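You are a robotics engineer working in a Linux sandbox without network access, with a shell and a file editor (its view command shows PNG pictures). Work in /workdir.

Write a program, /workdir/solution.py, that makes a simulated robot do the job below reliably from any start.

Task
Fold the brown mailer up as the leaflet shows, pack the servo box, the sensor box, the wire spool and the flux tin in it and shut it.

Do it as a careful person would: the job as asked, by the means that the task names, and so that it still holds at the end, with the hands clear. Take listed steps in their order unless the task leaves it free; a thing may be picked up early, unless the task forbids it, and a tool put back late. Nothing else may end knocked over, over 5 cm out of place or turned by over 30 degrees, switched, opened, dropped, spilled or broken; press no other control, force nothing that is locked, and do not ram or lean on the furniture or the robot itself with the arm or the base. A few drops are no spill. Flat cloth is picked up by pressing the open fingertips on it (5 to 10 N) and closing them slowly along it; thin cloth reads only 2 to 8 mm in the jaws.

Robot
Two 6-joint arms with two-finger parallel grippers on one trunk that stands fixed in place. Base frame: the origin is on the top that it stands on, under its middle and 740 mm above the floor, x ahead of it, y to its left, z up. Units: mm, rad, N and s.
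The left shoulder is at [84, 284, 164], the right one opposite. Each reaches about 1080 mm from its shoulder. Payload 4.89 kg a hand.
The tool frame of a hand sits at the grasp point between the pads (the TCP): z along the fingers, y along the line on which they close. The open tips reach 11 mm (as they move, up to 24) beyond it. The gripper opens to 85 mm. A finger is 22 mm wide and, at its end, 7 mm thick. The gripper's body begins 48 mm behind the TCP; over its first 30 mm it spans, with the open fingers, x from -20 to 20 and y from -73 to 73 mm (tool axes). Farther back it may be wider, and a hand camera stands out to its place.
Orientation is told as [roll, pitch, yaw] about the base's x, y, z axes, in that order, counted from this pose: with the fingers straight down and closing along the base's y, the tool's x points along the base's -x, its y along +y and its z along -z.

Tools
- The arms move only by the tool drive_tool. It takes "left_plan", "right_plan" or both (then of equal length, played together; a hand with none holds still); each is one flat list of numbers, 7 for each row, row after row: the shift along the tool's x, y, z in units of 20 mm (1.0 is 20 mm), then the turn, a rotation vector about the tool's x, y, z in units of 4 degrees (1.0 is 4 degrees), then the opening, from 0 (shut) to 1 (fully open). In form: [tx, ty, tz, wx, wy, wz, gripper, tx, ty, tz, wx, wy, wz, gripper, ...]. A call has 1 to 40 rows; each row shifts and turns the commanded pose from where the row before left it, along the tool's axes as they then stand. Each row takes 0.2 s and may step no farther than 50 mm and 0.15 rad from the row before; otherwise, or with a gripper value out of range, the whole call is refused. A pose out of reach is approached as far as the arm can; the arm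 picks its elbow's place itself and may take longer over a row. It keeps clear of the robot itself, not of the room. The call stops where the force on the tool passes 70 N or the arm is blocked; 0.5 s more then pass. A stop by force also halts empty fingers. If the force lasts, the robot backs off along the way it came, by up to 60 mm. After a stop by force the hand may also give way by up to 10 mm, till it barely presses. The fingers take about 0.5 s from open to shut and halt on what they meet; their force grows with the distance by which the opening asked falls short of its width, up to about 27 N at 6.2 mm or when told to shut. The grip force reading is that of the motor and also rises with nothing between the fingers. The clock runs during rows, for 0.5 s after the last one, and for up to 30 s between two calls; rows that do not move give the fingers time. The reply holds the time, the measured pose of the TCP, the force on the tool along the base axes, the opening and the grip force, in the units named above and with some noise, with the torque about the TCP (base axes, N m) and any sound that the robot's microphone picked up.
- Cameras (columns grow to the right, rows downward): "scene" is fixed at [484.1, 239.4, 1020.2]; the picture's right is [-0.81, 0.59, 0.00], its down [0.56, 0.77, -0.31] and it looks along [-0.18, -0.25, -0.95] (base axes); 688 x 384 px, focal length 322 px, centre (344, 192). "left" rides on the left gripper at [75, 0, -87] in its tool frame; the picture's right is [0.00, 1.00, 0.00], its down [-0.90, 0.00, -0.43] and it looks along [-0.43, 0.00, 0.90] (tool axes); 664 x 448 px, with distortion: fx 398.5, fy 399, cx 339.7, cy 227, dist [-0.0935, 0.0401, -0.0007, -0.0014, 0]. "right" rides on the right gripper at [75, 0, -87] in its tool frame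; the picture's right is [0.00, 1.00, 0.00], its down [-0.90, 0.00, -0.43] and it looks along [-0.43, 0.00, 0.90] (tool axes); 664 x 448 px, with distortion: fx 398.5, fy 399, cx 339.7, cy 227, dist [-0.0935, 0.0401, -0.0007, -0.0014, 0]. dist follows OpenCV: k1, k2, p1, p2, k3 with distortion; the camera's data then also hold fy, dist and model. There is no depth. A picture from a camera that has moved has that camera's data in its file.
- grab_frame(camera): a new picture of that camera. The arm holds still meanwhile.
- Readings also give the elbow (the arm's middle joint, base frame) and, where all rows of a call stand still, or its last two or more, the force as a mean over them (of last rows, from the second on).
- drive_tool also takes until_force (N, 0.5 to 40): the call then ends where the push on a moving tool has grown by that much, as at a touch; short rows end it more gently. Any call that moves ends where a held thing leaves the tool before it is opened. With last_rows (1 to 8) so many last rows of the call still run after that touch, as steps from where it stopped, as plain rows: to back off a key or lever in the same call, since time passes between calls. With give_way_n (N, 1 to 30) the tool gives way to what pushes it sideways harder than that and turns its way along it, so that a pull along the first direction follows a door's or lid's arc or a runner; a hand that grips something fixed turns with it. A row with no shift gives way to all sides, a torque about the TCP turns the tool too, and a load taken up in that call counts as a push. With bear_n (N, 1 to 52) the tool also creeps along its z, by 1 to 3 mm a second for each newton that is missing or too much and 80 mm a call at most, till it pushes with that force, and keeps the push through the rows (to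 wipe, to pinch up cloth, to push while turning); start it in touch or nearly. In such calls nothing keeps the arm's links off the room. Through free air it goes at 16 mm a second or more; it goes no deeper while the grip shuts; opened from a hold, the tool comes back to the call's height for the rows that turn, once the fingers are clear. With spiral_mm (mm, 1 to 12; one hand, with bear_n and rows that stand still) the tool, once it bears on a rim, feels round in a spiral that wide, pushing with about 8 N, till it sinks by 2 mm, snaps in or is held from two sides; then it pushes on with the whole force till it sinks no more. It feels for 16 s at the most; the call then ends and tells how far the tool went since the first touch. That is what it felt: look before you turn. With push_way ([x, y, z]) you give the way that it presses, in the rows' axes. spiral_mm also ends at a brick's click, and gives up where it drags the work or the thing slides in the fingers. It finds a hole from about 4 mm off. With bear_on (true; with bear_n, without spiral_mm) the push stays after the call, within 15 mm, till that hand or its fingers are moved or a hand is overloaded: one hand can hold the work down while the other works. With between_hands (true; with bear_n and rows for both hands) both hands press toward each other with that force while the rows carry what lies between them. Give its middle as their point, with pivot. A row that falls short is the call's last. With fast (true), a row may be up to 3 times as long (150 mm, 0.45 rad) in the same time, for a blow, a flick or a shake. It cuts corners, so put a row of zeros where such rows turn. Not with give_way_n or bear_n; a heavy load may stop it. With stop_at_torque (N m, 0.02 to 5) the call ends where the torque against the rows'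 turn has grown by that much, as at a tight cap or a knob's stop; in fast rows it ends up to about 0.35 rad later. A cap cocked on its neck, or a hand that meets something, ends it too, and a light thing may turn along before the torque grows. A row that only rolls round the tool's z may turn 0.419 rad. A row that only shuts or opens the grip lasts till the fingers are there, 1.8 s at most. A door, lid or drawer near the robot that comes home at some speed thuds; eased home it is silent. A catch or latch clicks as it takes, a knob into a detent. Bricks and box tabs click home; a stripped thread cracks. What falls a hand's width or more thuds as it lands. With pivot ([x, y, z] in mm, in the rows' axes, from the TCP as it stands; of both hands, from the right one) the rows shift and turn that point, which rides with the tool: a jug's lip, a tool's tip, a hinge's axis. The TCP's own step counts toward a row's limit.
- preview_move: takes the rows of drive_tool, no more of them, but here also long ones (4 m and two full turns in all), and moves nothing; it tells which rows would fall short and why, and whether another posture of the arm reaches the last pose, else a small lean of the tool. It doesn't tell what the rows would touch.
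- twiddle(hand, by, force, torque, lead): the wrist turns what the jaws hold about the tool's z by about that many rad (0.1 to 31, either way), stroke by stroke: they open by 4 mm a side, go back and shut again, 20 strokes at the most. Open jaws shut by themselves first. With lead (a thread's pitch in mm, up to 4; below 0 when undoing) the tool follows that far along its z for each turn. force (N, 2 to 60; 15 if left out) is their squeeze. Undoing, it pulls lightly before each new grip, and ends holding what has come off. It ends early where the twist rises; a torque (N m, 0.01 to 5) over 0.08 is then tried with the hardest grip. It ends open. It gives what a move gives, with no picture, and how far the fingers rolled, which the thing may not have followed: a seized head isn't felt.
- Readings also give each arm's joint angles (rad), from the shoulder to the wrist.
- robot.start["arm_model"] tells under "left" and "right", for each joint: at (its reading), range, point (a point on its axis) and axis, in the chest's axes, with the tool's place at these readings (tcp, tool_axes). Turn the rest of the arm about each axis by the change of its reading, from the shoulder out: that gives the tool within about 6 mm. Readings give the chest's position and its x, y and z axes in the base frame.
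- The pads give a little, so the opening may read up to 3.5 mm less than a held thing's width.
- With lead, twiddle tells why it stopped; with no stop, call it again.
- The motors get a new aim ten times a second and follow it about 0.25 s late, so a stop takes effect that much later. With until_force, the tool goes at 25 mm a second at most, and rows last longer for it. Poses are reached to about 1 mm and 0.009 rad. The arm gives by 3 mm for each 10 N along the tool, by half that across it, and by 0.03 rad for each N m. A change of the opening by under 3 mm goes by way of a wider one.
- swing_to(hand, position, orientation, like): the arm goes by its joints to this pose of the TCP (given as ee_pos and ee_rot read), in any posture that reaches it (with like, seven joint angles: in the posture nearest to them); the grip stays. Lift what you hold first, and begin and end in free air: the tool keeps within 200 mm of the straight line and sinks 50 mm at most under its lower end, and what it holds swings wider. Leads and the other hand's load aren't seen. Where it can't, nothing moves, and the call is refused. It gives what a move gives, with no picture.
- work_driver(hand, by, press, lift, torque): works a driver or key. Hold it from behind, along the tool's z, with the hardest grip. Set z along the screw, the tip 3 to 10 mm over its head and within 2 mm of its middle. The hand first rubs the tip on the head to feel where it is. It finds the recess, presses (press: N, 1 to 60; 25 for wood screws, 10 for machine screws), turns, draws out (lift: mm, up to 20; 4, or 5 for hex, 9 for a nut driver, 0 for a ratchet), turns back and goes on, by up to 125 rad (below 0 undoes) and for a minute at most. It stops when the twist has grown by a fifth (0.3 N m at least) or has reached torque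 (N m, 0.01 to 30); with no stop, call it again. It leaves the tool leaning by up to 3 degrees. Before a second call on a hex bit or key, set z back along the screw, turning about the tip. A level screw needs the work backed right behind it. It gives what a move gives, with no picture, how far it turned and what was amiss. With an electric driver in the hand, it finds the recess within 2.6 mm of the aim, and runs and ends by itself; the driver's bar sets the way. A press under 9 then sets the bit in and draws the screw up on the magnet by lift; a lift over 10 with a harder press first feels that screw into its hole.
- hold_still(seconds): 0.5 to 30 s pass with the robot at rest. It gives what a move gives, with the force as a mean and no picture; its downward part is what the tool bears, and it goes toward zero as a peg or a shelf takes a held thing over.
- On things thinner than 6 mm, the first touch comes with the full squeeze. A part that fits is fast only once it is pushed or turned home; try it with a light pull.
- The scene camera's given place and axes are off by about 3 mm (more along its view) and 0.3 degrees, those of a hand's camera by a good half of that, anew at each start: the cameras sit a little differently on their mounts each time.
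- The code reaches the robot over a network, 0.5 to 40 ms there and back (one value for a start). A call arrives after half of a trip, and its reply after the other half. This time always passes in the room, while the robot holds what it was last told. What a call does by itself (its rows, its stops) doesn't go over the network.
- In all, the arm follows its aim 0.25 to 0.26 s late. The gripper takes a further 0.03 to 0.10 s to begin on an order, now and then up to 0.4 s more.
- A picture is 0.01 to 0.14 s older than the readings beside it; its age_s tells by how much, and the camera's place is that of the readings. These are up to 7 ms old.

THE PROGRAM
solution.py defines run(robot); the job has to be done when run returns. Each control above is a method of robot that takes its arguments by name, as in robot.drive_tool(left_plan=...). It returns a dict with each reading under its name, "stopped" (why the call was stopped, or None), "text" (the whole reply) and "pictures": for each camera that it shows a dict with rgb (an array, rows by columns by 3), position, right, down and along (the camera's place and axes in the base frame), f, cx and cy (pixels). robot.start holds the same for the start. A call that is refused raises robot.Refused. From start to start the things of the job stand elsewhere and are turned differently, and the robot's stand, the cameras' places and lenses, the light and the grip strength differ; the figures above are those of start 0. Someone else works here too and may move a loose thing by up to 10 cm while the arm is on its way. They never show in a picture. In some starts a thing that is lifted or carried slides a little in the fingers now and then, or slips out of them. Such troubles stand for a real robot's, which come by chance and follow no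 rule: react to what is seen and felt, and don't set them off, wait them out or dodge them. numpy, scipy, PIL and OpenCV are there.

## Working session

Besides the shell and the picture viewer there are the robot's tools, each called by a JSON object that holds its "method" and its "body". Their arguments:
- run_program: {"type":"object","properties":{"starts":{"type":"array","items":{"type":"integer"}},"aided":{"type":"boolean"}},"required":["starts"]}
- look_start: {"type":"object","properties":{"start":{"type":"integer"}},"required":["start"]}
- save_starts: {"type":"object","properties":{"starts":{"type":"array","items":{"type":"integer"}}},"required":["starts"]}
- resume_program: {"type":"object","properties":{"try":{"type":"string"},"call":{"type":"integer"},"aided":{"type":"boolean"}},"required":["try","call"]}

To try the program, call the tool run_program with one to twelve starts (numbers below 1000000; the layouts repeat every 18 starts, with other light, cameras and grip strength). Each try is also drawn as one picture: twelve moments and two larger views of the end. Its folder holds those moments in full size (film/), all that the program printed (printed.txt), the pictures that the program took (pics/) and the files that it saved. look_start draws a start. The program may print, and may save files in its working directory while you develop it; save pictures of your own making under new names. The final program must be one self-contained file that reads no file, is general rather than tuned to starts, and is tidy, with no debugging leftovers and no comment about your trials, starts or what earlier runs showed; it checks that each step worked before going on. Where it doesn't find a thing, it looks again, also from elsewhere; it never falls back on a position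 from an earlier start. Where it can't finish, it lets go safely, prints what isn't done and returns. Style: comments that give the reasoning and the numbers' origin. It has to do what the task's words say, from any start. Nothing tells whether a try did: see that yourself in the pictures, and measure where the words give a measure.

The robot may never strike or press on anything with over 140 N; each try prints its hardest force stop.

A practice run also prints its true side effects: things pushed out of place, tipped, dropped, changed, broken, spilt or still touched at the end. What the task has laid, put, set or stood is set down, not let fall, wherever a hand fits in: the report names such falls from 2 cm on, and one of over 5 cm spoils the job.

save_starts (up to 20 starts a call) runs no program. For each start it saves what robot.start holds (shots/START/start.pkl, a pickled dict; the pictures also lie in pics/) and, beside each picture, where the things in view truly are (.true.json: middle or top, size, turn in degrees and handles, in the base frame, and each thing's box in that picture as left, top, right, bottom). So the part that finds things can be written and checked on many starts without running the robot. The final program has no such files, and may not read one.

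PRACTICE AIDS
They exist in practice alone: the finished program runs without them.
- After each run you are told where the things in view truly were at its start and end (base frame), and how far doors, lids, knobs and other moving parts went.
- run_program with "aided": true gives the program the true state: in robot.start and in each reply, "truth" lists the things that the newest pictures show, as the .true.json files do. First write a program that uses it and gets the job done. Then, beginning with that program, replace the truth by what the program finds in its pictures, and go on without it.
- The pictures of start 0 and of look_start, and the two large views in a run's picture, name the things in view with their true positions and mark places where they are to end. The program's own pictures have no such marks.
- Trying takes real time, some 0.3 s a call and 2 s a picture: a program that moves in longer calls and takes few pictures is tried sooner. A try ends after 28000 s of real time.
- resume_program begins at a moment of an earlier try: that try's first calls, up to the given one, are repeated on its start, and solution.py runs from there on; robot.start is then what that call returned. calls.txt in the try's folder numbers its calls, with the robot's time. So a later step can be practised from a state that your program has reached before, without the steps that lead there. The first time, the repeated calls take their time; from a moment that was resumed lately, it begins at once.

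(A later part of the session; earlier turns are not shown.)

```bash
cd /workdir && cat src/72_look.py src/80_job.py
```

```text
# ---------------------------------------------------------------------------- looking
CAMERA_PLACE, CAMERA_AXES = np.array([75.0, 0, -87]), unit([[0, 1, 0], [-0.9, 0, -0.43], [-0.43, 0, 0.9]])
CAMERA_FIELD = np.array([0.78, 0.53])  # tangents of half a picture's width and height
GAZE = unit([-0.23, 0, 0.97])  # the middle of what the fingers leave free of the picture, in tool axes
VIEW_TOOLS = np.array([tool_axes(side, lean, side + aside) for side in range(0, 360, 30)
                       for lean, aside in ((0, 0), (18, 0), (35, 0), (-15, 0), (25, 90), (25, -90))])
SEEN, HINTED = 0.42, 0.2  # scores of a thing that is plainly seen, and of a trace that is worth a closer look


class Lookout(Bench):
    """Keeps track of the room, the mailer and the things to pack."""

    def __init__(self, robot):
        super().__init__(robot)
        self.mounts = {camera: np.zeros(6) for camera in CAMERA_SLOTS}
        self.things, self.leaflet, self.board = things_to_pack(), None, None

    def view(self, camera, picture=None):
        balls, radii = zip(*[self.arms.balls(hand) for hand in HANDS])
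        return View(picture or self.arms.picture(camera), np.vstack(balls), np.concatenate(radii), camera).corrected(self.mounts[camera])

    def of_mailer(self, view):
        """The board and the leaflet's drawings are as brown as the mailer."""
        return view.without(self.leaflet.corners()).without(self.board.corners(BOARD_TOP / 2))

    def view_from_best(self, target, distances, doubt, hands=HANDS):
        """Take a free hand to a viewpoint, and a picture from there. doubt(hand, eye, axes, shown) is what
        a viewpoint would leave open, where shown(points) tells which of some points it sees."""
        arms, R = self.arms, np.tile(VIEW_TOOLS, (len(distances), 1, 1))
        eyes = target - np.repeat(distances, len(VIEW_TOOLS))[:, None] * (R @ GAZE)
        p, options, rated = eyes - R @ CAMERA_PLACE, [], []
        for hand in hands:
            if not self.holding or self.holding[0] != hand:
                q, reach = inverse_kinematics(hand, p, R)
                some = np.flatnonzero(reach > 0)
                costs = (length((q[some] - arms.joints(hand)) * JOINT_SWEEP) / 600
                         - comfort(self.slack_function(hand, arms.opening[hand])(q[some]) - 5))
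                options += [(cost, hand, i, q[i]) for cost, i in zip(costs, some) if np.isfinite(cost)]
        for cost, hand, i, q in sorted(options, key=lambda option: option[0])[:90]:
            if len(rated) > 9 and cost > min(rated)[0]:
                break
            own, other = self.room.arm_slack(hand, q, arms.opening[hand])[1:], arms.balls(OTHER[hand])
            balls, radii = np.vstack([own[0], other[0], MAST_BALLS[:, :3]]), np.r_[own[1], other[1], MAST_BALLS[:, 3]]
            axes = CAMERA_AXES @ R[i].T

            def shown(points):
                rays = unit(points - eyes[i])
                framed = (np.abs(rays @ axes[:2].T) < (rays @ axes[2])[:, None] * CAMERA_FIELD).all(1)
                return framed & ~hidden(eyes[i], rays, balls, radii + 5)
            rated.append((cost + doubt(hand, eyes[i], axes, shown), hand, i))
        for detours, count in ((False, 10), (True, 3)):
            for _, hand, i in sorted(rated)[:count]:
                path = self.path_to(hand, p[i], R[i], arms.opening[hand], detours=detours)
                if path:
                    arms.follow(hand, path, rest=2)
                    return self.view(hand)
        raise Trouble("no hand gets to where it could look")

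    def view_points(self, points, distances, facing=EZ):
        return self.view_from_best(points.mean(0), distances, lambda hand, eye, axes, shown: 12 * (1 - shown(points).mean())
                                   + 4 * (1 - unit(eye - points.mean(0)) @ facing))

    def view_mailer(self, state, information, wanted, distances=(300, 380), hands=HANDS):
        """A view from where the standard deviations of a state would come closest to the wanted ones."""
        rims = Rims(state)
        weights = 0.3 + np.minimum(length(rims.motions[3:]).T @ (1 / wanted[3:SHAPE]), 1)

        def doubt(hand, eye, axes, shown):
            visible = shown(rims.points)
            return ((sigmas(information + rims.promise(hand, eye, axes, visible)) / wanted) ** 2).sum() + 3 * (1 - visible.mean())
        return self.of_mailer(self.view_from_best(weights @ rims.points / weights.sum(), distances, doubt, hands))

    def find_room(self, views, margin):
        """Returns whether all was plainly seen. The leaflet and the board are taken so much bigger than they are."""
        table = find_table(views)
        leaflet, leaflet_score = find_leaflet(views, table)
        self.leaflet = leaflet_slab(leaflet)
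        views = [view.without(self.leaflet.corners()) for view in views]
        blank, blank_score = find_blank(views, table)
        self.mailer = Mailer(*blank)
        board, board_score = find_board(views, table, self.mailer)
        self.board = Slab([*board[:2], BOARD_TOP / 2], turn(EZ, board[2]), centred(BOARD), BOARD_TOP / 2)
        loaded_board = Slab([*board[:2], 13], self.board.axes, centred(BOARD), 14)
        self.room = Room(table, walls_by(table, leaflet, board), [self.leaflet.grown(margin), loaded_board.grown(margin / 4)])
        return min(leaflet_score, blank_score, board_score) > 0.25

    def survey(self):
        """A first guess at the room from the start's pictures is enough to go and look at its parts."""
        views = [self.view(camera, picture) for camera, picture in self.arms.robot.start["pictures"].items()]
        self.find_room(views, 40)
        for distances in ((450, 550), (350, 620), (400, 500)):
            for points, facing in ((self.board.corners(), EZ), (self.leaflet.corners(), self.leaflet.axes[:, 2]),
                                   (self.mailer.origin + rim_points(FLAT) @ self.mailer.axes.T, EZ)):
                with contextlib.suppress(Trouble):
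                    views.append(self.view_points(np.vstack([points, points.mean(0)]), distances, facing))
            views.append(self.view("scene"))
            if self.find_room(views, 0):
                break
            self.find_room(views, 40)
            views = views[-8:]
        else:
            raise Trouble("the blank, the board or the leaflet was not found")
        self.calibrate()
        for view in views:
            self.note_things(view)

    def calibrate(self):
        """The flat blank, seen from several sides, tells how the hands' cameras sit on their mounts."""
        state, views = state_of(self.mailer), []
        spread, wanted = spreads(30, 0.01, 0.65), spreads(1.0, np.inf, 0.16)
        wanted[CAMERA_SLOTS["scene"]] = np.inf
        fit = Fit(state, np.diag(spread ** -2.0), spread, 1.0)
        for hand in HANDS:
            with contextlib.suppress(Trouble):
                self.clear_away(OTHER[hand], (self.mailer.origin + np.outer([100, 250, 400], EZ), np.full(3, 170.0)))
            for _ in range(3):
                with contextlib.suppress(Trouble):
                    view = self.view_mailer(state, fit.information, wanted, (240, 360), [hand])
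                    alone = self.judge([view], [state], {}, spreads(15, 0.01))
                    if alone.match < 0.7:
                        continue
                    # Pictures from before someone moved the blank are of no use any more.
                    views = views * bool(length((alone.state - state)[:3] * [1, 1, 3]) < 14) + [view]
                    state[:3] = alone.state[:3] if len(views) == 1 else state[:3]
                    fit = refined(views, state, state, spread, (8, 6, 4, 2.5, 2, 2))
                    state[:3], self.mailer = fit.state[:3], self.mailer.moved(*fit.state[:3])
        if not views:
            raise Trouble("the blank cannot be made out")
        self.mounts.update({hand: fit.state[CAMERA_SLOTS[hand]] for hand in HANDS})

    def judge(self, views, guesses, limits, spread):
        """The best fit near the guessed states; if that is poor, someone may have moved the mailer."""
        fit = fitted(views, guesses, limits, spread)
        if fit.match < 0.8 or stray_share(views, fit.state) > 0.12:
            wide, spread = views + [self.of_mailer(self.view("scene"))], np.r_[10, 10, 4, spread[3:]]
            other = fitted(views, [relocated(wide, guess, 120, 24) for guess in guesses[:2]], limits, spread)
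            fit = (fit, other)[np.argmax(likeness(wide, np.array([fit.state, other.state]), 6.0) + [3, 0])]
        return fit

    def spread(self, place, creases, limits=()):
        """A prior for the present state. A latched side holds its own creases and its ears fast."""
        fast = {name: 0.05 for s in SIDES if latched(self.mailer.folds, s) for name in double_wall(s)}
        return spreads(place, creases, special={**fast, **{name: 12 for name in limits}})

    def adopt(self, state):
        mailer = mailer_of(state)
        self.mailer = mailer.folded({name: 90.0 for s in SIDES if latched(mailer.folds, s) for name in double_wall(s)})

    def look(self, outcomes=({},), limits=None, place=4.0):
        """See what became of the mailer. Outcomes are likely changes of its folds, the likeliest first;
        limits are the ranges of the creases that may have changed, the one that matters most first."""
        limits, guesses = limits or {}, [state_of(self.mailer.folded(changes)) for changes in outcomes]
        self.adopt(guesses[0])
        spread, views = self.spread(place, 2.0, limits), []
        wanted = spreads(0.9, np.inf, np.inf, {name: 5 if i else 2 for i, name in enumerate(limits)})
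        wanted[CAMERA_SLOTS["scene"]] = np.inf
        fit = Fit(guesses[0], np.diag(spread ** -2.0), spread, 0.0)
        for _ in range(3):
            views.append(self.view_mailer(fit.state, fit.information, wanted))
            fit = self.judge(views, guesses, limits, spread)
            self.adopt(fit.state)
            if fit.match > 0.75 and (fit.sigma < 2.6 * wanted).all():
                return
        if fit.match < 0.55:
            raise Trouble("the mailer cannot be made out")

    def glance(self, hand):
        """Check and sharpen what is known of the mailer, from where a hand is about to go in."""
        view, before = self.view(hand), state_of(self.mailer)
        fit = self.judge([self.of_mailer(view)], [before], {}, self.spread(3.0, 1.5))
        self.adopt(fit.state)
        if length((fit.state - before)[:3] * [1, 1, 2]) > 14 or fit.match < 0.5:
            raise Surprise("the mailer is not as it was")
        return view

    def support(self, point):
        """The height of what a thing at this point would stand on; None off the table."""
        if (np.abs(self.mailer.from_base(point)[:2]) < [SIDE_X, WALL_Y]).all():
            return CARD
        if self.board.distance(point * [1, 1, 0] + EZ) < 3:
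            return BOARD_TOP
        return 0.0 if self.room.on_table(point) > 0 else None

    def note_things(self, view, things=None, enough=SEEN):
        """Take over the places of those things that a view shows, and return them. Off the board they are obstacles of their own."""
        view, found = view.without(self.leaflet.corners()), []
        for thing in things or self.things:
            score, place, foot = thing.sought(view, self.support)
            if score > enough:
                if thing.place is not None:  # a box looks the same when turned by half, a round thing always
                    place[2] = thing.place[2] + (0 if thing.round else wrap(place[2] - thing.place[2], 180))
                thing.place, thing.foot = place, foot
                found.append(thing)
        self.room.things[2:] = [thing.slab() for thing in self.things if thing.place is not None and not thing.foot]
        return found

    def search(self, thing):
        """Look for a thing: where it was, wherever the scene camera has a trace of it, and then all over the table."""
        def targets():
            if thing.place is not None:
                yield thing.slab().origin, 110
            yield self.board.origin, 150
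            yield self.mailer.origin, 120
            if self.note_things(self.view("scene"), [thing], HINTED):
                yield thing.slab().origin, 60
            spots = [self.room.table.at(x, y) for x in (-280, 0, 280) for y in (-450, -150, 150, 450)]
            yield from [(spot, 170) for spot in sorted(spots, key=lambda spot: length(spot - self.board.origin))]

        for middle, radius in targets():
            with contextlib.suppress(Trouble):
                points = middle + np.vstack([ring(radius, 0, 8), ring(radius / 3, 0, 8)])
                view = self.view_points(points, (330, 420))
                if thing in self.note_things(view, [other for other in self.things if other is thing or not other.packed]):
                    return
        raise Trouble(f"the {thing.name} was not found")


# ---------------------------------------------------------------------------- the job
STARTED = 11.0  # a flap that stands this steep lets the fingertips in under its rim
MOST_TRIES = 5


class Step:
    """A piece of folding: its task, the Worker's method that carries it out, and what Lookout.look is to expect after it."""

    def __init__(self, name, make_task, action, outcomes, limits):
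        self.name, self.make_task, self.action, self.outcomes, self.limits = name, make_task, action, outcomes, limits

    def task(self):
        return self.make_task()


def side_name(s):
    return "right" if s > 0 else "left"


class Job(Worker):
    """Each stage of the leaflet lists the steps that the pictures show to be still open; they are done till none is left."""

    def __init__(self, robot):
        super().__init__(robot)
        self.tries, self.clicked, self.rng = collections.Counter(), {s: False for s in SIDES}, np.random.default_rng(2)

    def short(self, name, angle, good, enough):
        """Whether a step is due. After two tries, less will do."""
        return angle < (good if self.tries[name] < 2 else enough)

    def pushes(self, dwell, tilt=0):
        return functools.partial(self.push, dwell=dwell, tilt=tilt)

    def wall_steps(self, F):
        """Flat card cannot be gripped, so each wall is first started by its outermost rim."""
        def ears(wall, value):
            return {(wall + " ear", s): value for s in SIDES}

        if F["front"] < STARTED:
            yield Step("start the front wall", lambda: Task(picks(F, ["front"], [(x, -WALL_Y - WALL_HEIGHT) for x in (-55, -32, 32, 55)],
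                                                                  50, 15), ON_FLOOR), self.pick, [{"front": 22}], {"front": (0, 60)})
        elif self.short("fold the front wall", F["front"], 83, 76):
            yield Step("fold the front wall", lambda: Task(front_pushes(F), ON_FLOOR), self.pushes(10),
                       [{"front": 87, **ears("front", -10)}, {}], {"front": (0, 105), **ears("front", (-35, 10))})
        if F["back"] < 28 and F["back"] + F["lid"] + F["tuck"] < STARTED:
            yield Step("start the tuck flap", lambda: Task(picks(F, ["tuck"], [(x, TUCK_END) for x in (-30, 0, 30)], 55, 15), ON_LID),
                       self.pick, [{"tuck": 23}], {"tuck": (0, 60)})
        elif F["back"] < 28:
            yield Step("raise the back wall", lambda: Task(back_raises(F), ON_FLOOR + ON_SIDE_FLAPS), self.pushes(2),
                       [{"back": 47}, {}], {"back": (0, 75), "lid": (-10, 25), "tuck": (0, 50)})
        elif self.short("fold the back wall", F["back"], 70, 62):
            yield Step("fold the back wall", lambda: Task(back_overbends(F), lid_stops(F), ("lid", "tuck")), self.pushes(10),
                       [{"back": 80, "lid": -29, **ears("back", -7)}, {}],
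                       {"back": (30, 100), "lid": (-50, 20), "tuck": (0, 50), **ears("back", (-35, 10))})

    def ear_steps(self, F):
        for s, wall in itertools.product(SIDES, ("back", "front")):
            ear, name = (wall + " ear", s), f"fold the {side_name(s)} {wall} ear"
            if self.short(name, F[ear], 79, 70):
                yield Step(name, lambda ear=ear: Task(ear_pushes(F, ear), ON_FRONT), self.pushes(10), [{ear: 87}, {}],
                           {ear: (-25, 115), wall: (F[wall] - 14, F[wall] + 6)})

    def side_steps(self, F):
        """One side is finished before the other is begun, for its double wall is what keeps the box square."""
        for s in sorted(SIDES, key=lambda s: -F["outer", s]):
            outer, top, inner = double_wall(s)[:3]
            name, caught = f"roll the {side_name(s)} side in", latched(F, -s)
            if latched(F, s) and (self.clicked[s] or self.tries[name] >= 3):
                continue
            if F[outer] < 25 and F[top] < 25:
                yield Step(f"raise the {side_name(s)} side", lambda s=s: Task(side_raises(F, s), ON_DOUBLE_WALL[-s] if caught else ON_FRONT, tilt=s),
                           self.pushes(3, s), [{outer: 47}, {}], {outer: (0, 90)})
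            else:
                moves = (side_rolls if F[top] + F[inner] < 50 else side_rerolls)({**F, "back": 90}, s)
                holds = (ON_DOUBLE_WALL[-s],) if caught else (ear_clamps(F, -s), [("back ear", -s)])
                yield Step(name, lambda moves=moves, holds=holds: Task(moves, *holds), functools.partial(self.latch, s=s),
                           [{**{panel: 90 for panel in double_wall(s)}, "back": 89}, {outer: 51, top: 53, inner: 64}, {}],
                           {outer: (20, 95), top: (0, 100), inner: (0, 110), "back": (65, 95)})
            if F[outer] > 25:
                return

    def latch(self, hand, move, s):
        """The tabs click as they drop into their slots."""
        clicks = self.arms.clicks
        self.roll(hand, move)
        self.clicked[s] = self.arms.clicks > clicks
        self.let_go()

    def wing_steps(self, F):
        for s in SIDES:
            wing, name = ("wing", s), f"fold the {side_name(s)} wing"
            if F["lid"] < 30 and self.short(name, F[wing], 87, 82):
                yield Step(name, lambda s=s: Task(wing_pushes(F, s), tuck_clamps(F), ["tuck"]), self.pushes(10),
                           [{wing: 93}, {}], {wing: (-10, 130)})

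    def lid_steps(self, F):
        holds = wall_top_holds(1) + wall_top_holds(-1), double_wall(1) + double_wall(-1)
        shut = [{"lid": 90, "tuck": 90}, {"lid": 55, "tuck": 70}, {}], {"lid": (-40, 95), "tuck": (20, 130)}
        if F["lid"] < 30 and self.short("bend the tuck flap", F["tuck"], 45, 35):
            yield Step("bend the tuck flap", lambda: Task(tuck_bends(F), *holds), functools.partial(self.bend, dwell=8),
                       [{"tuck": 58}, {}], {"tuck": (10, 110), "lid": (F["lid"] - 14, F["lid"] + 25)})
        elif F["lid"] < 72:
            yield Step("tuck the lid in", lambda: Task(lid_sweeps(F), *holds), self.tuck_in, *shut)
        elif self.short("press the lid down", F["lid"], 87.5, 85):
            yield Step("press the lid down", lambda: Task(lid_presses(F)), self.press_shut, *shut)

    def next_step(self, steps, slides, mishaps):
        """The first step that the hands can do in comfort; failing that, the mailer is slid, and None is returned.
        The more often that was done already, the less comfort is asked for."""
        merits = []
        if mishaps == 3 and not slides and self.make_room(steps[0].task, elsewhere=True):
            return None
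        for step in steps:
            step.task.shake(self.rng, 2 * max(mishaps, self.tries[step.name] - 1))
            merits.append((step.task.staff(self.room, self.mailer, self.holding) or [-np.inf])[0] - step.task.ideal)
            if merits[-1] > -(7 if self.mailer.folds["front"] > 70 else 12) - 4 * slides:
                return step
        if slides < 8 and any(self.make_room(step.task) for step in steps):
            return None
        if not np.nanmax(merits + [-np.inf]) > -np.inf:
            raise Trouble(f"the hands find no way to {steps[0].name}")
        return steps[np.nanargmax(merits)]

    def fold(self, stage):
        slides = mishaps = 0
        while steps := list(stage(self.mailer.folds)):
            if self.tries[steps[0].name] >= MOST_TRIES:
                raise Trouble(f"{MOST_TRIES} tries to {steps[0].name} failed")
            begun = None
            try:
                step = self.next_step([step for step in steps if self.tries[step.name] < MOST_TRIES], slides, mishaps)
                slides = 0 if step else slides + 1
                if step:
                    hand, move = self.prepare(step.task)
                    print(step.name)
                    begun, self.tries[step.name] = step, self.tries[step.name] + 1
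                    step.action(hand, move)
                    self.look(step.outcomes, step.limits)
                    mishaps = 0
            except Trouble as trouble:
                mishaps += 1
                if mishaps > MOST_TRIES:
                    raise
                print(f"({trouble})")
                self.retreat()
                self.look(*((begun.outcomes[::-1], begun.limits) if begun else ()), place=8.0)

    def in_place(self, thing, tolerance):
        if thing.place is None:
            return False
        off = self.mailer.from_base(np.r_[thing.place[:2], 0])[:2] - thing.spot
        askew = 0 if thing.round else wrap(thing.place[2] - self.mailer.yaw, 180)
        return length(off) + abs(askew) / 3 < tolerance

    def fetch(self, thing, mishaps):
        """Bring one thing into the box."""
        self.let_go()
        upright = self.best_grasp(thing, thing.grips())
        if thing.foot != CARD and (upright is None or upright.merit < -4):
            self.bring_out(thing)
        task = Task(stowings(self.mailer.folds, thing.spot, 90 if thing.round else 0, thing.width))
        grasps = {hand: self.best_grasp(thing, thing.grips(), [hand]) for hand in HANDS}
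        hands = [hand for hand in HANDS if grasps[hand]]
        whims = {hand: self.rng.uniform(0, 5 * mishaps) for hand in hands}
        if not hands:
            raise Trouble(f"no hand gets at the {thing.name}")

        def ways():
            staffings = [task.staff(self.room, self.mailer, None, [hand]) for hand in hands]
            return sorted(filter(None, staffings), key=lambda way: whims[way[1]] - way[0] - grasps[way[1]].merit)

        if thing.foot != CARD and (not ways() or ways()[0][0] < task.ideal - 7):
            self.make_room(task, hands)
        self.let_go()
        if not ways():
            raise Trouble("no hand gets into the box")
        _, hand, move, _ = ways()[0]
        self.clear_away(OTHER[hand], self.swept(hand, move))
        self.pick_up(thing, thing.grips(), hand)
        self.stow(hand, move, thing)

    def put_back(self, thing):
        """A thing that is still in a hand goes back to where it was taken from."""
        with contextlib.suppress(Surprise):
            if self.arms.carrying:
                self.check_load(thing)
                self.set_down(thing)

    def pack(self, thing):
        print(f"pack the {thing.name}")
        for attempt in range(2 * MOST_TRIES):
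            try:
                if thing.place is None:
                    self.search(thing)
                self.fetch(thing, attempt)
            except Trouble as trouble:
                print(f"({trouble})")
                self.retreat()
                self.put_back(thing)
                self.look(place=6.0)
                self.search(thing)
            thing.packed = self.in_place(thing, 7 + 2 * attempt)
            if thing.packed:
                return
        raise Trouble(f"the {thing.name} does not get to its place")

    def stand_clear(self):
        self.let_go()
        for hand in HANDS:
            with contextlib.suppress(Trouble):
                self.park(hand, (self.mailer.origin[None] + BOX_HEIGHT / 2 * EZ, np.array([110.0])))

    def work(self):
        self.survey()
        for stage in (self.wall_steps, self.ear_steps, self.side_steps):
            self.fold(stage)
        for thing in self.things:
            self.pack(thing)
        self.fold(self.wing_steps)
        self.fold(self.lid_steps)
        # The lid has to stay shut with the hands off it.
        self.stand_clear()
        self.arms.wait(5)
        self.look(limits={"lid": (30, 95)})
        self.fold(self.lid_steps)
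        self.stand_clear()


def run(robot):
    job = Job(robot)
    try:
        job.work()
        print("The mailer is folded, packed and shut.")
    except (Trouble, robot.Refused) as trouble:
        print(f"Not finished: {trouble}.")
        print("Not packed:", ", ".join(thing.name for thing in job.things if not thing.packed) or "nothing")
        print("The mailer is not known to be shut.")
        with contextlib.suppress(Trouble, robot.Refused):
            if job.mailer:
                job.retreat()
```

```bash
cd /workdir && cat src/74_work.py src/70_bench.py
```

```text
# ---------------------------------------------------------------------------- working
HOLD_FORCE, DRAG_FORCE = 37.0, 7.0
DRAG_SHARE, DRAG_STROKE = 0.75, 100.0  # the card follows the fingertips by only this share of their way
DRAG_GRIPS = [hold for hold in ON_FLOOR + ON_LID if hold.cost < 1.5 and abs(hold.p[3, 0] + 18 * hold.R[3, 0, 2]) < 5]
LEANS = (0, 15, -15, 30, -30, 45, -45)
Grasp = collections.namedtuple("Grasp", "merit hand grip opening")


class Worker(Lookout):
    """Carries moves out."""

    def __init__(self, robot):
        super().__init__(robot)
        self.grasp = None  # the last one with which a thing was taken
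        self.barred = []  # places to which the mailer could not be slid from the present one

    def press(self, hand, way, newtons, farthest):
        """Go on that way, by so many mm at most, till the hand presses with this force."""
        arms = self.arms
        z = arms.aim[hand][1][:, 2]
        give = 0.15 * (way + z * (z @ way))  # the arm gives 0.3 mm per N along the tool, half that across
        gone = 0.0
        while gone < farthest:
            missing = newtons + arms.force(hand) @ way
            if missing < 0.15 * newtons:
                return
            step = give * missing if missing < newtons - 3 else way * min(2.5, newtons * give @ way)
            arms.shift(hand, step, step=2, rest=2)
            gone += length(step)
        raise Trouble(f"the {hand} hand met nothing to press on")

    def take_hold(self, hand, hold, *keep_off, newtons=HOLD_FORCE):
        """The other arm first gets clear of the hold and of some more sets of balls."""
        if self.holding == (hand, hold):
            try:
                return self.park(OTHER[hand], *keep_off) if keep_off else None
            except Trouble:
                pass
        self.let_go()
        arms = self.arms
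        self.clear_away(OTHER[hand], self.swept(hand, hold), *keep_off)
        self.travel(hand, *hold.poses(self.mailer, entering=True)[0], hold.opening)
        self.glance(hand)
        poses = hold.poses(self.mailer, entering=True)
        arms.drive(hand, poses[1:3], step=25, rest=1)
        arms.drive(hand, poses[3:], step=5, rest=2)
        self.holding = hand, hold
        if not hold.clamps:
            return self.press(hand, -EZ, newtons, 22)
        arms.drive(hand, [], 0, rest=4)
        if not 1.0 < arms.width(hand) < 14:
            raise Trouble("the fingers missed the card")
        if hold.entry[0] is not hold.p:
            arms.drive(hand, hold.poses(self.mailer)[3:], step=2)
            self.press(hand, -EZ, 7, 6)
            self.mailer = self.mailer.folded({"back": 90.0})

    def let_go(self):
        if self.holding:
            (hand, hold), self.holding = self.holding, None
            poses = hold.poses(self.mailer)
            poses = [(p + (self.arms.aim[hand][0] - poses[3][0]) * [1, 1, 0], R) for p, R in poses]
            if hold.clamps:
                self.arms.drive(hand, [], hold.opening, rest=3)
            self.arms.drive(hand, poses[2:3], step=4)
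            self.arms.drive(hand, poses[1::-1], step=30)

    def retreat(self):
        """After a step that went wrong, each hand leaves the card along its fingers, the holding one last."""
        arms, card = self.arms, list(self.mailer.slabs().values())
        for hand in HANDS:
            p, R = arms.aim[hand]
            if not (self.holding and self.holding[0] == hand) and min(slab_gap(card, *arms.balls(hand)), p[2] - 50) < 20:
                with contextlib.suppress(Trouble):
                    if not arms.opening[hand] and arms.width(hand) > 1 and not arms.carrying:
                        arms.drive(hand, [], arms.width(hand) + 14, rest=3)
                    arms.drive(hand, [(p + 3 * EZ - 15 * R[:, 2], R)], step=4)
                    arms.drive(hand, [(p + 10 * EZ - 80 * R[:, 2], R)], step=15)
        with contextlib.suppress(Trouble):
            self.let_go()

    def in_mailer(self, hand):
        """A hand's aim in the mailer's frame."""
        p, R = self.arms.aim[hand]
        return self.mailer.from_base(p), self.mailer.axes.T @ R

    def slide(self, hand, grip, chain):
        """Slide the mailer over the table through a chain of places, or drag it a stroke along that."""
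        if not grip.clamps:
            chain = chain[np.r_[0, np.cumsum(length(np.diff(chain[:, :2], axis=0)))] < DRAG_STROKE]
            chain = chain[0] + (chain - chain[0]) / DRAG_SHARE
            p, axes = placed(chain, grip.p[[1, 3]])
            chain = chain[:max(np.cumprod(self.room.pose_slack(hand, p, axes[:, None] @ grip.R[[1, 3]], grip.opening)[0].min(1) > -4).sum(), 2)]
        p, axes = placed(chain, grip.p)
        R, rims = axes @ grip.R[3], placed(chain, rim_points(self.mailer.folds))[0]
        passed = self.room.pose_slack(hand, np.vstack([p[:, 3], p[-1]]), np.vstack([R, R[[-1] * 4]]), grip.opening)[2:]
        self.take_hold(hand, grip, passed, (rims, np.full(rims.shape[1], 10.0)), newtons=DRAG_FORCE)
        p, R = self.in_mailer(hand)
        p, R = placed(chain, p[None])[0][:, 0], axes @ R
        if grip.clamps:
            self.arms.drive(hand, zip(p + EZ, R), step=18)
            self.arms.drive(hand, [(p[-1], R[-1])], rest=1)
            self.mailer = self.mailer.moved(*chain[-1])
        else:
            self.arms.drive(hand, zip(p, R), step=2.5, rest=2)
            self.mailer = self.mailer.moved(*chain[0] + DRAG_SHARE * (chain[-1] - chain[0]))
            self.let_go()
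            self.look(place=12.0)

    def grips_to_slide(self):
        """The holds by which the mailer can be slid: first the plainest ones, then all."""
        folds = self.mailer.folds
        if folds["front"] > 70:
            grips = ON_FRONT + [hold for s in SIDES if latched(folds, s) for hold in ON_DOUBLE_WALL[s]]
        else:
            grips = [grip for grip in DRAG_GRIPS if grip.p[3, 1] < LID_Y or folds["back"] < 5]
        grips = [grip for grip, slack in zip(grips, usable(grips, [folds])) if slack > 0]
        plain = [grip for grip in grips if self.holding and grip is self.holding[1]
                 or grip.cost < 0.7 and (abs(grip.p[3, 0]) < 40 or abs(grip.p[3, 1]) < 10)]
        return [some for some in (plain, grips) if some]

    def make_room(self, task, hands=HANDS, elsewhere=False):
        """Slide the mailer to where the hands are less cramped at a task, and from where they can get it
        away again. Returns whether there was such a place."""
        def merit_at(place):
            if any(length((place - other) * SWEEP) < 80 for other in self.barred + [self.mailer.place] * elsewhere):
                return -np.inf
            return (task.staff(self.room, self.mailer.moved(*place), None, hands) or [-np.inf])[0] + roominess(place)

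        def merit_with_exit(place):
            merit = merit_at(place)
            if np.isfinite(merit) and grips[0].clamps:
                p, R = self.mailer.moved(*place).to_base(np.array([g.p for g in grips]), np.array([g.R for g in grips]))
                merit += comfort(max(self.room.pose_slack(hand, p, R, 36.0, True)[0].min(1).max() for hand in HANDS) - 8)
            return merit

        for grips in self.grips_to_slide():
            found = Places(self.room, self.mailer, grips, self.holding).best(merit_with_exit, task.ideal - 3)
            if found and found[0] > merit_at(self.mailer.place) + 1:
                self.barred.append(found[3][-1])
                self.slide(*found[1:])
                self.barred.clear()
                return True
        return False

    def prepare(self, task):
        """Bring the hands into place for a task. Returns the working hand and its move."""
        staffing = task.staff(self.room, self.mailer, self.holding)
        if staffing is None:
            raise Trouble("the hands cannot get at the mailer")
        _, hand, move, hold = staffing
        if hold:
            self.take_hold(OTHER[hand], hold)
        else:
            self.let_go()
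            self.clear_away(OTHER[hand], self.swept(hand, move))
        self.travel(hand, *move.poses(self.mailer)[0], move.openings[0])
        self.glance(hand)
        return hand, move

    def pick(self, hand, move):
        """Start a flat flap by the friction of the fingertips on its rim."""
        arms, mailer = self.arms, self.mailer
        poses = move.poses(mailer)
        (above, R), out = poses[1], mailer.axes @ move.out
        for newtons in move.newtons + np.array([0, 1, 2]):
            arms.drive(hand, poses[1:2], step=25, rest=2)
            # The tips have to bear lightly on the table to meet a rim that is only 3 mm high.
            arms.shift(hand, -EZ * (7.0 + arms.pose(hand)[0][2] - above[2]), step=3, rest=2)
            arms.shift(hand, 0.3 * max(arms.force(hand)[2] - 1.5, 0) * EZ - 6 * out, step=3, rest=2)
            self.press(hand, -out, newtons, 16)
            start = arms.aim[hand][0] * [1, 1, 0] + EZ * (above[2] - 6)
            start, radius = start - out, move.radius - 0.3 * newtons
            angles = np.radians(np.r_[0:6:1.5, 6:move.angle:3, move.angle])
            arms.drive(hand, [(start + radius * ((np.cos(a) - 1) * out + np.sin(a) * EZ), R) for a in angles], rest=15)
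            lifted = length(arms.force(hand)) > 1.8
            arms.drive(hand, poses[3:], step=12)
            if lifted:
                return
        raise Trouble("the flap keeps slipping off the fingertips")

    def push(self, hand, move, dwell=0.0, tilt=0):
        """Push a flap over, hold it there while the crease takes its set, and ease it back. A side flap
        that lies flat is first laid on the fingertips by tilting the mailer."""
        poses = move.poses(self.mailer)
        self.arms.drive(hand, poses[1:2], step=25)
        if tilt:
            holder = self.holding[0]
            level = self.arms.aim[holder]
            self.arms.drive(holder, [self.mailer.to_base(*tilted(*self.in_mailer(holder), tilt))], step=3)
            self.arms.drive(hand, poses[2:3], step=8)
            self.arms.drive(holder, [level], step=3)
        self.arms.drive(hand, poses[2:move.peak + 1], step=8, rest=1)
        self.arms.wait(dwell)
        self.arms.drive(hand, poses[move.peak + 1:-1], step=12)
        self.arms.drive(hand, poses[-1:], step=30)

    def roll(self, hand, move):
        """Roll a side flap in, squeeze it against the outer wall till its tabs drop into their slots, and press it home."""
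        arms, poses = self.arms, move.poses(self.mailer)
        arms.drive(hand, poses[1:2], step=25)
        arms.drive(hand, poses[2:move.peak + 1], step=7)
        arms.wait(3)
        for pose in poses[move.peak + 1:-5]:
            arms.drive(hand, [pose], ASTRIDE, step=5, rest=2)
        (first, R), (last, _), rubbed, above, top, away = poses[-6:]
        # The hand follows the closing fingers, so that the outer one stays on its wall.
        for asked in (27, 20, 13, 6, 0, 0):
            width = max(asked, arms.width(hand) - 7, 10)
            arms.drive(hand, [(last + (first - last) * (width - 11) / (ASTRIDE - 11), R)], asked, rest=2)
        arms.drive(hand, [rubbed], step=2, rest=2)
        # Easing off slowly gives the tabs time to drop.
        for asked in (7, 10.2, ASTRIDE):
            arms.drive(hand, [], asked, rest=3)
        arms.drive(hand, [above], step=20)
        arms.drive(hand, [top], 0, step=4, rest=2)
        arms.shift(hand, -14 * EZ, step=2, rest=2, until_force=25)
        arms.wait(2)
        arms.drive(hand, [above], step=5)
        arms.drive(hand, [away], step=25)

    def bend(self, hand, move, dwell):
        """Grip a flap, turn it, and let it go where it comes to rest."""
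        arms, poses = self.arms, move.poses(self.mailer)
        arms.drive(hand, poses[1:3], step=20, rest=1)
        arms.drive(hand, [], 0, rest=4)
        arms.drive(hand, poses[3:move.peak + 1], step=6)
        arms.wait(dwell)
        arms.drive(hand, poses[move.peak + 1:-2], step=6)
        arms.drive(hand, [], move.openings[-1], rest=3)
        arms.drive(hand, poses[-2:], step=20)

    def tuck_in(self, hand, move):
        """Swing the lid over, feel the tuck flap in behind the front wall, and press the lid down."""
        arms, poses = self.arms, move.poses(self.mailer)
        arms.drive(hand, poses[1:2], step=25)
        arms.drive(hand, poses[2:-6], step=6, rest=1)
        for deeper in (0, 3, 6):
            entry = [(p + deeper * self.mailer.axes @ [0, 0.85, -0.5], R) for p, R in poses[-7:-4]]
            arms.drive(hand, entry[:1], step=3, rest=1)
            if not arms.drive(hand, entry[1:], step=3, rest=1, until_force=10):
                break
        arms.drive(hand, poses[-4:-3], step=4, rest=1)
        self._press_lid(hand, poses[-3:-1], poses[-1])

    def press_shut(self, hand, move):
        poses = move.poses(self.mailer)
        self.arms.drive(hand, poses[1:2], step=20, rest=1)
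        self._press_lid(hand, poses[2:], poses[0])

    def _press_lid(self, hand, poses, away):
        arms = self.arms
        arms.drive(hand, poses + [(poses[-1][0] - 8 * EZ, poses[-1][1])], step=3, rest=2, until_force=18)
        self.press(hand, -EZ, 12, 12)
        arms.wait(12)
        arms.shift(hand, 8 * EZ, step=1.5)
        arms.drive(hand, [away], step=20)

    def best_grasp(self, thing, grips, hands=HANDS):
        """The best Grasp among some grips, or None."""
        near = [other.slab() for other in self.things if other.name != thing.name and other.place is not None]
        near += [slab for slab in self.mailer.slabs().values() if slab.corners()[:, 2].max() > CARD]
        room, options = Room(self.room.table, self.room.walls, [self.leaflet]), []
        for hand, width, spare in itertools.product(hands, {grip[2] for grip in grips}, (20, 9)):
            some = [grip for grip in grips if grip[2] == width]
            p, R = (np.array(part)[:, None] for part in zip(*[thing.gripped(*grip) for grip in some]))
            slack, q, balls, radii = room.pose_slack(hand, p - np.array([0, 30, 65, 100])[:, None] * R[..., 2], R.repeat(4, 1), width + spare)
            merits = (comfort(slack.min(1) + 2) + comfort(3 * (slab_gap(near, balls, radii).min(1) + 3)) + spare / 10
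                      - length((q[:, -1] - self.arms.joints(hand)) * JOINT_SWEEP) / 600)
            options += [Grasp(merit - abs(grip[1]) / 15, hand, grip, width + spare) for merit, grip in zip(merits, some) if np.isfinite(merit)]
        return max(options, default=None)

    def pick_up(self, thing, grips, hand):
        """The thing is sought once more from just above it."""
        arms = self.arms
        for _ in range(3):
            grasp, was = self.best_grasp(thing, grips, [hand]), thing.place
            if grasp is None:
                raise Surprise(f"the {thing.name} is out of this hand's reach")
            p, R = thing.gripped(*grasp.grip)
            self.clear_away(OTHER[hand], self.room.pose_slack(hand, p - np.outer([0, 100], R[:, 2]), np.array([R, R]), grasp.opening)[2:])
            self.travel(hand, p - 100 * R[:, 2], R, grasp.opening)
            if not self.note_things(self.view(hand), [thing]):
                raise Surprise(f"the {thing.name} is gone")
            if length((thing.place - was)[:2]) < 8 and abs(thing.place[2] - was[2]) < 10:
                break
        p, R = thing.gripped(*grasp.grip)
        arms.drive(hand, [(p - 35 * R[:, 2], R)], step=25)
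        if arms.drive(hand, [(p, R)], step=5, rest=1, until_force=8):
            raise Surprise(f"a finger came down on the {thing.name}")
        arms.drive(hand, [], 0, rest=4)
        self.grasp, arms.carrying = grasp, True
        self.check_load(thing)
        arms.drive(hand, [(p + 10 * EZ, R)], step=5)
        arms.drive(hand, [(p + 10 * EZ - 60 * R[:, 2], R)], step=20)

    def set_down(self, thing):
        """Set the thing that a hand carries down at its place on the board or the table."""
        arms, (_, hand, grip, opening) = self.arms, self.grasp
        p, R = thing.gripped(*grip)
        self.travel(hand, p + 10 * EZ - 75 * R[:, 2], R, 0)
        self.check_load(thing)
        arms.drive(hand, [(p + 16 * EZ, R)], step=15)
        arms.drive(hand, [(p - 8 * EZ, R)], step=3, until_force=3)
        arms.carrying = False
        arms.drive(hand, [], opening, rest=3)
        arms.drive(hand, [(p - 100 * R[:, 2], R)], step=15, rest=2)
        self.note_things(self.view(hand), [thing])

    def bring_out(self, thing):
        """A thing close to an arm's foot or to a wall can only be taken by a leaning hand. It is
        moved to a free spot nearby, from which it can be taken upright."""
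        grasp, rng, best = self.best_grasp(thing, thing.grips(LEANS)), np.random.default_rng(3), (-np.inf, None)
        if grasp is None:
            raise Trouble(f"no hand gets at the {thing.name}")
        about = [other.slab() for other in self.things if other is not thing and other.place is not None]
        about += list(self.mailer.slabs().values())
        for shift in rng.normal(size=(400, 3)) * [1, 1, 0.6] * np.linspace(60, 220, 400)[:, None]:
            moved = copy.copy(thing)
            moved.place = thing.place + shift
            around = moved.place * [1, 1, 0] + ring(42, 0, 8)
            feet = {self.support(point) for point in around}
            if feet in ({0.0}, {BOARD_TOP}) and slab_gap(about, around + 10 * EZ, 0) > 8 and self.room.on_table(around).min() > 20:
                moved.foot = feet.pop()
                grasps = self.best_grasp(moved, [grasp.grip], [grasp.hand]), self.best_grasp(moved, thing.grips())
                if all(grasps):
                    best = max(best, (sum(g.merit for g in grasps) - length(shift) / 100, moved), key=lambda spot: spot[0])
            if best[0] > -1:
                break
        if best[1] is None:
            raise Trouble(f"there is no free spot for the {thing.name}")
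        self.pick_up(thing, [grasp.grip], grasp.hand)
        thing.place, thing.foot = best[1].place, best[1].foot
        self.set_down(thing)

    def check_load(self, thing):
        if abs(self.arms.width(self.grasp.hand) - self.grasp.grip[2]) > 4:
            self.arms.carrying = False
            raise Surprise(f"the {thing.name} is not in the fingers")

    def stow(self, hand, move, thing):
        """Lower a thing till it stands on the floor, and let go of it."""
        arms = self.arms
        self.travel(hand, *move.poses(self.mailer)[0], 0)
        self.check_load(thing)
        view = self.glance(hand)
        poses = [(p - thing.slide_in(view, *arms.pose(hand)) * R[:, 0], R) for p, R in move.poses(self.mailer)]
        arms.drive(hand, poses[1:2], step=20)
        if not arms.drive(hand, poses[2:3], step=5, until_force=4):
            arms.shift(hand, -12 * EZ, step=2, until_force=3)
        if arms.pose(hand)[0][2] > poses[3][0][2] + 12:
            raise Surprise(f"something is in the way of the {thing.name}")
        arms.carrying = False
        arms.drive(hand, [], move.opening, rest=3)
        thing.place, thing.foot = np.r_[self.mailer.origin[:2] + self.mailer.axes[:2, :2] @ thing.spot, self.mailer.yaw], CARD
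        arms.shift(hand, 10 * EZ, step=5)
        arms.drive(hand, poses[:1], step=20, rest=2)
        self.note_things(self.view(hand), [thing])


# ---------------------------------------------------------------------------- getting about
LOAD_RADIUS = np.array([42.0])  # round the middle of the pads, enough for any of the things to pack


class Bench:
    """The robot at its table: gets the hands about."""

    def __init__(self, robot):
        self.arms = Arms(robot)
        self.room = self.mailer = self.holding = None

    def slack_function(self, hand, opening, alone=False):
        other = self.arms.balls(OTHER[hand])
        other = [part[-len(LINK_RADII):][FIXED_LINKS] for part in other] if alone else other
        card = list(self.mailer.slabs().values()) if self.mailer else []

        def slack_of(q):
            slack, balls, radii = self.room.arm_slack(hand, q, opening)
            near = np.r_[np.ones(len(radii) - len(LINK_RADII), bool), WRIST_LINKS]
            if self.arms.carrying and not self.arms.opening[hand]:
                load = balls[..., :PAD_BALLS, :].mean(-2, keepdims=True)
                slack = np.minimum(slack, slab_gap(card + self.room.things, load, LOAD_RADIUS))
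            return np.minimum.reduce([slack, ball_gap(balls, radii, *other) - HANDS_GAP - 6,
                                      slab_gap(card, balls[..., near, :], radii[near]) - 12])
        return slack_of

    def path_to(self, hand, p, R, opening, alone=False, detours=True):
        goal, reach = inverse_kinematics(hand, p, R)
        slack_of = self.slack_function(hand, max(opening, self.arms.opening[hand]), alone)
        if reach < 0 or slack_of(goal) < -12:
            return None
        return find_path(hand, self.arms.joints(hand), goal, slack_of, detours)

    def travel(self, hand, p, R, opening):
        """Take a hand through free air to a pose; the other arm makes way if need be."""
        path = self.path_to(hand, p, R, opening)
        if path is None and not self.holding:
            wanted = self.path_to(hand, p, R, opening, alone=True)
            if wanted:
                line = np.vstack([joint_line(a, b, 90) for a, b in zip(wanted, wanted[1:])])
                self.park(OTHER[hand], self.room.arm_slack(hand, line, opening, rough=True)[1:])
                path = self.path_to(hand, p, R, opening)
        if path is None:
            raise Trouble(f"the {hand} arm has no free way")
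        self.arms.follow(hand, path, opening, rest=2)

    def park(self, hand, *keep_off):
        """Take an arm to the nearest posture that is well clear of some sets of balls."""
        arms = self.arms
        now, opening = arms.joints(hand), arms.opening[hand]
        balls = np.vstack([np.column_stack([b.reshape(-1, 3), np.resize(r, b.size // 3)]) for b, r in keep_off])
        balls = np.vstack([balls, balls + [0, 0, 70, 0]])  # an arm that hangs just over the other one boxes it in
        balls = balls[np.unique(np.round(balls / 25), axis=0, return_index=True)[1]]

        def gap_at(q):
            own, radii = self.room.arm_slack(hand, q, opening, rough=True)[1:]
            moving = length(own - ARM_BASE * MIRROR[hand] * [1, 1, 0.5]) > 125
            return ball_gap(own[moving], radii[moving], balls[:, :3], balls[:, 3])

        if gap_at(now) > 45:
            return
        p, R = arms.aim[hand]
        rng = np.random.default_rng(1)
        upright = tool_axes(np.degrees(np.arctan2(R[1, 0], R[0, 0])))
        p = p + rng.normal(size=(300, 3)) * [200, 200, 0] + EZ * rng.uniform(0, 350, (300, 1))
        q, reach = inverse_kinematics(hand, p, np.array([R, upright] * 150))
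        slack_of = self.slack_function(hand, opening)
        q = q[(reach > 0.05) & (slack_of(q) > 3)]
        gap = np.array([gap_at(posture) for posture in q])
        cost = length((q - now) * JOINT_SWEEP) + 8 * np.maximum(80 - gap, 0) + 15 * np.maximum(20 - slack_of(q), 0)
        for i in [i for i in np.argsort(cost) if gap[i] > HANDS_GAP + 15][:6]:
            path = find_path(hand, now, q[i], slack_of)
            if path:
                return arms.follow(hand, path)
        raise Trouble(f"the {hand} arm cannot make way")

    def clear_away(self, hand, *keep_off):
        """Park an arm; if the other one has it boxed in, that one draws back first."""
        try:
            self.park(hand, *keep_off)
        except Trouble:
            balls, radii = self.arms.balls(hand)
            self.park(OTHER[hand], (balls, radii + 90))
            self.park(hand, *keep_off)

    def swept(self, hand, move):
        return self.room.pose_slack(hand, *self.mailer.to_base(move.p, move.R), move.opening)[2:]
```

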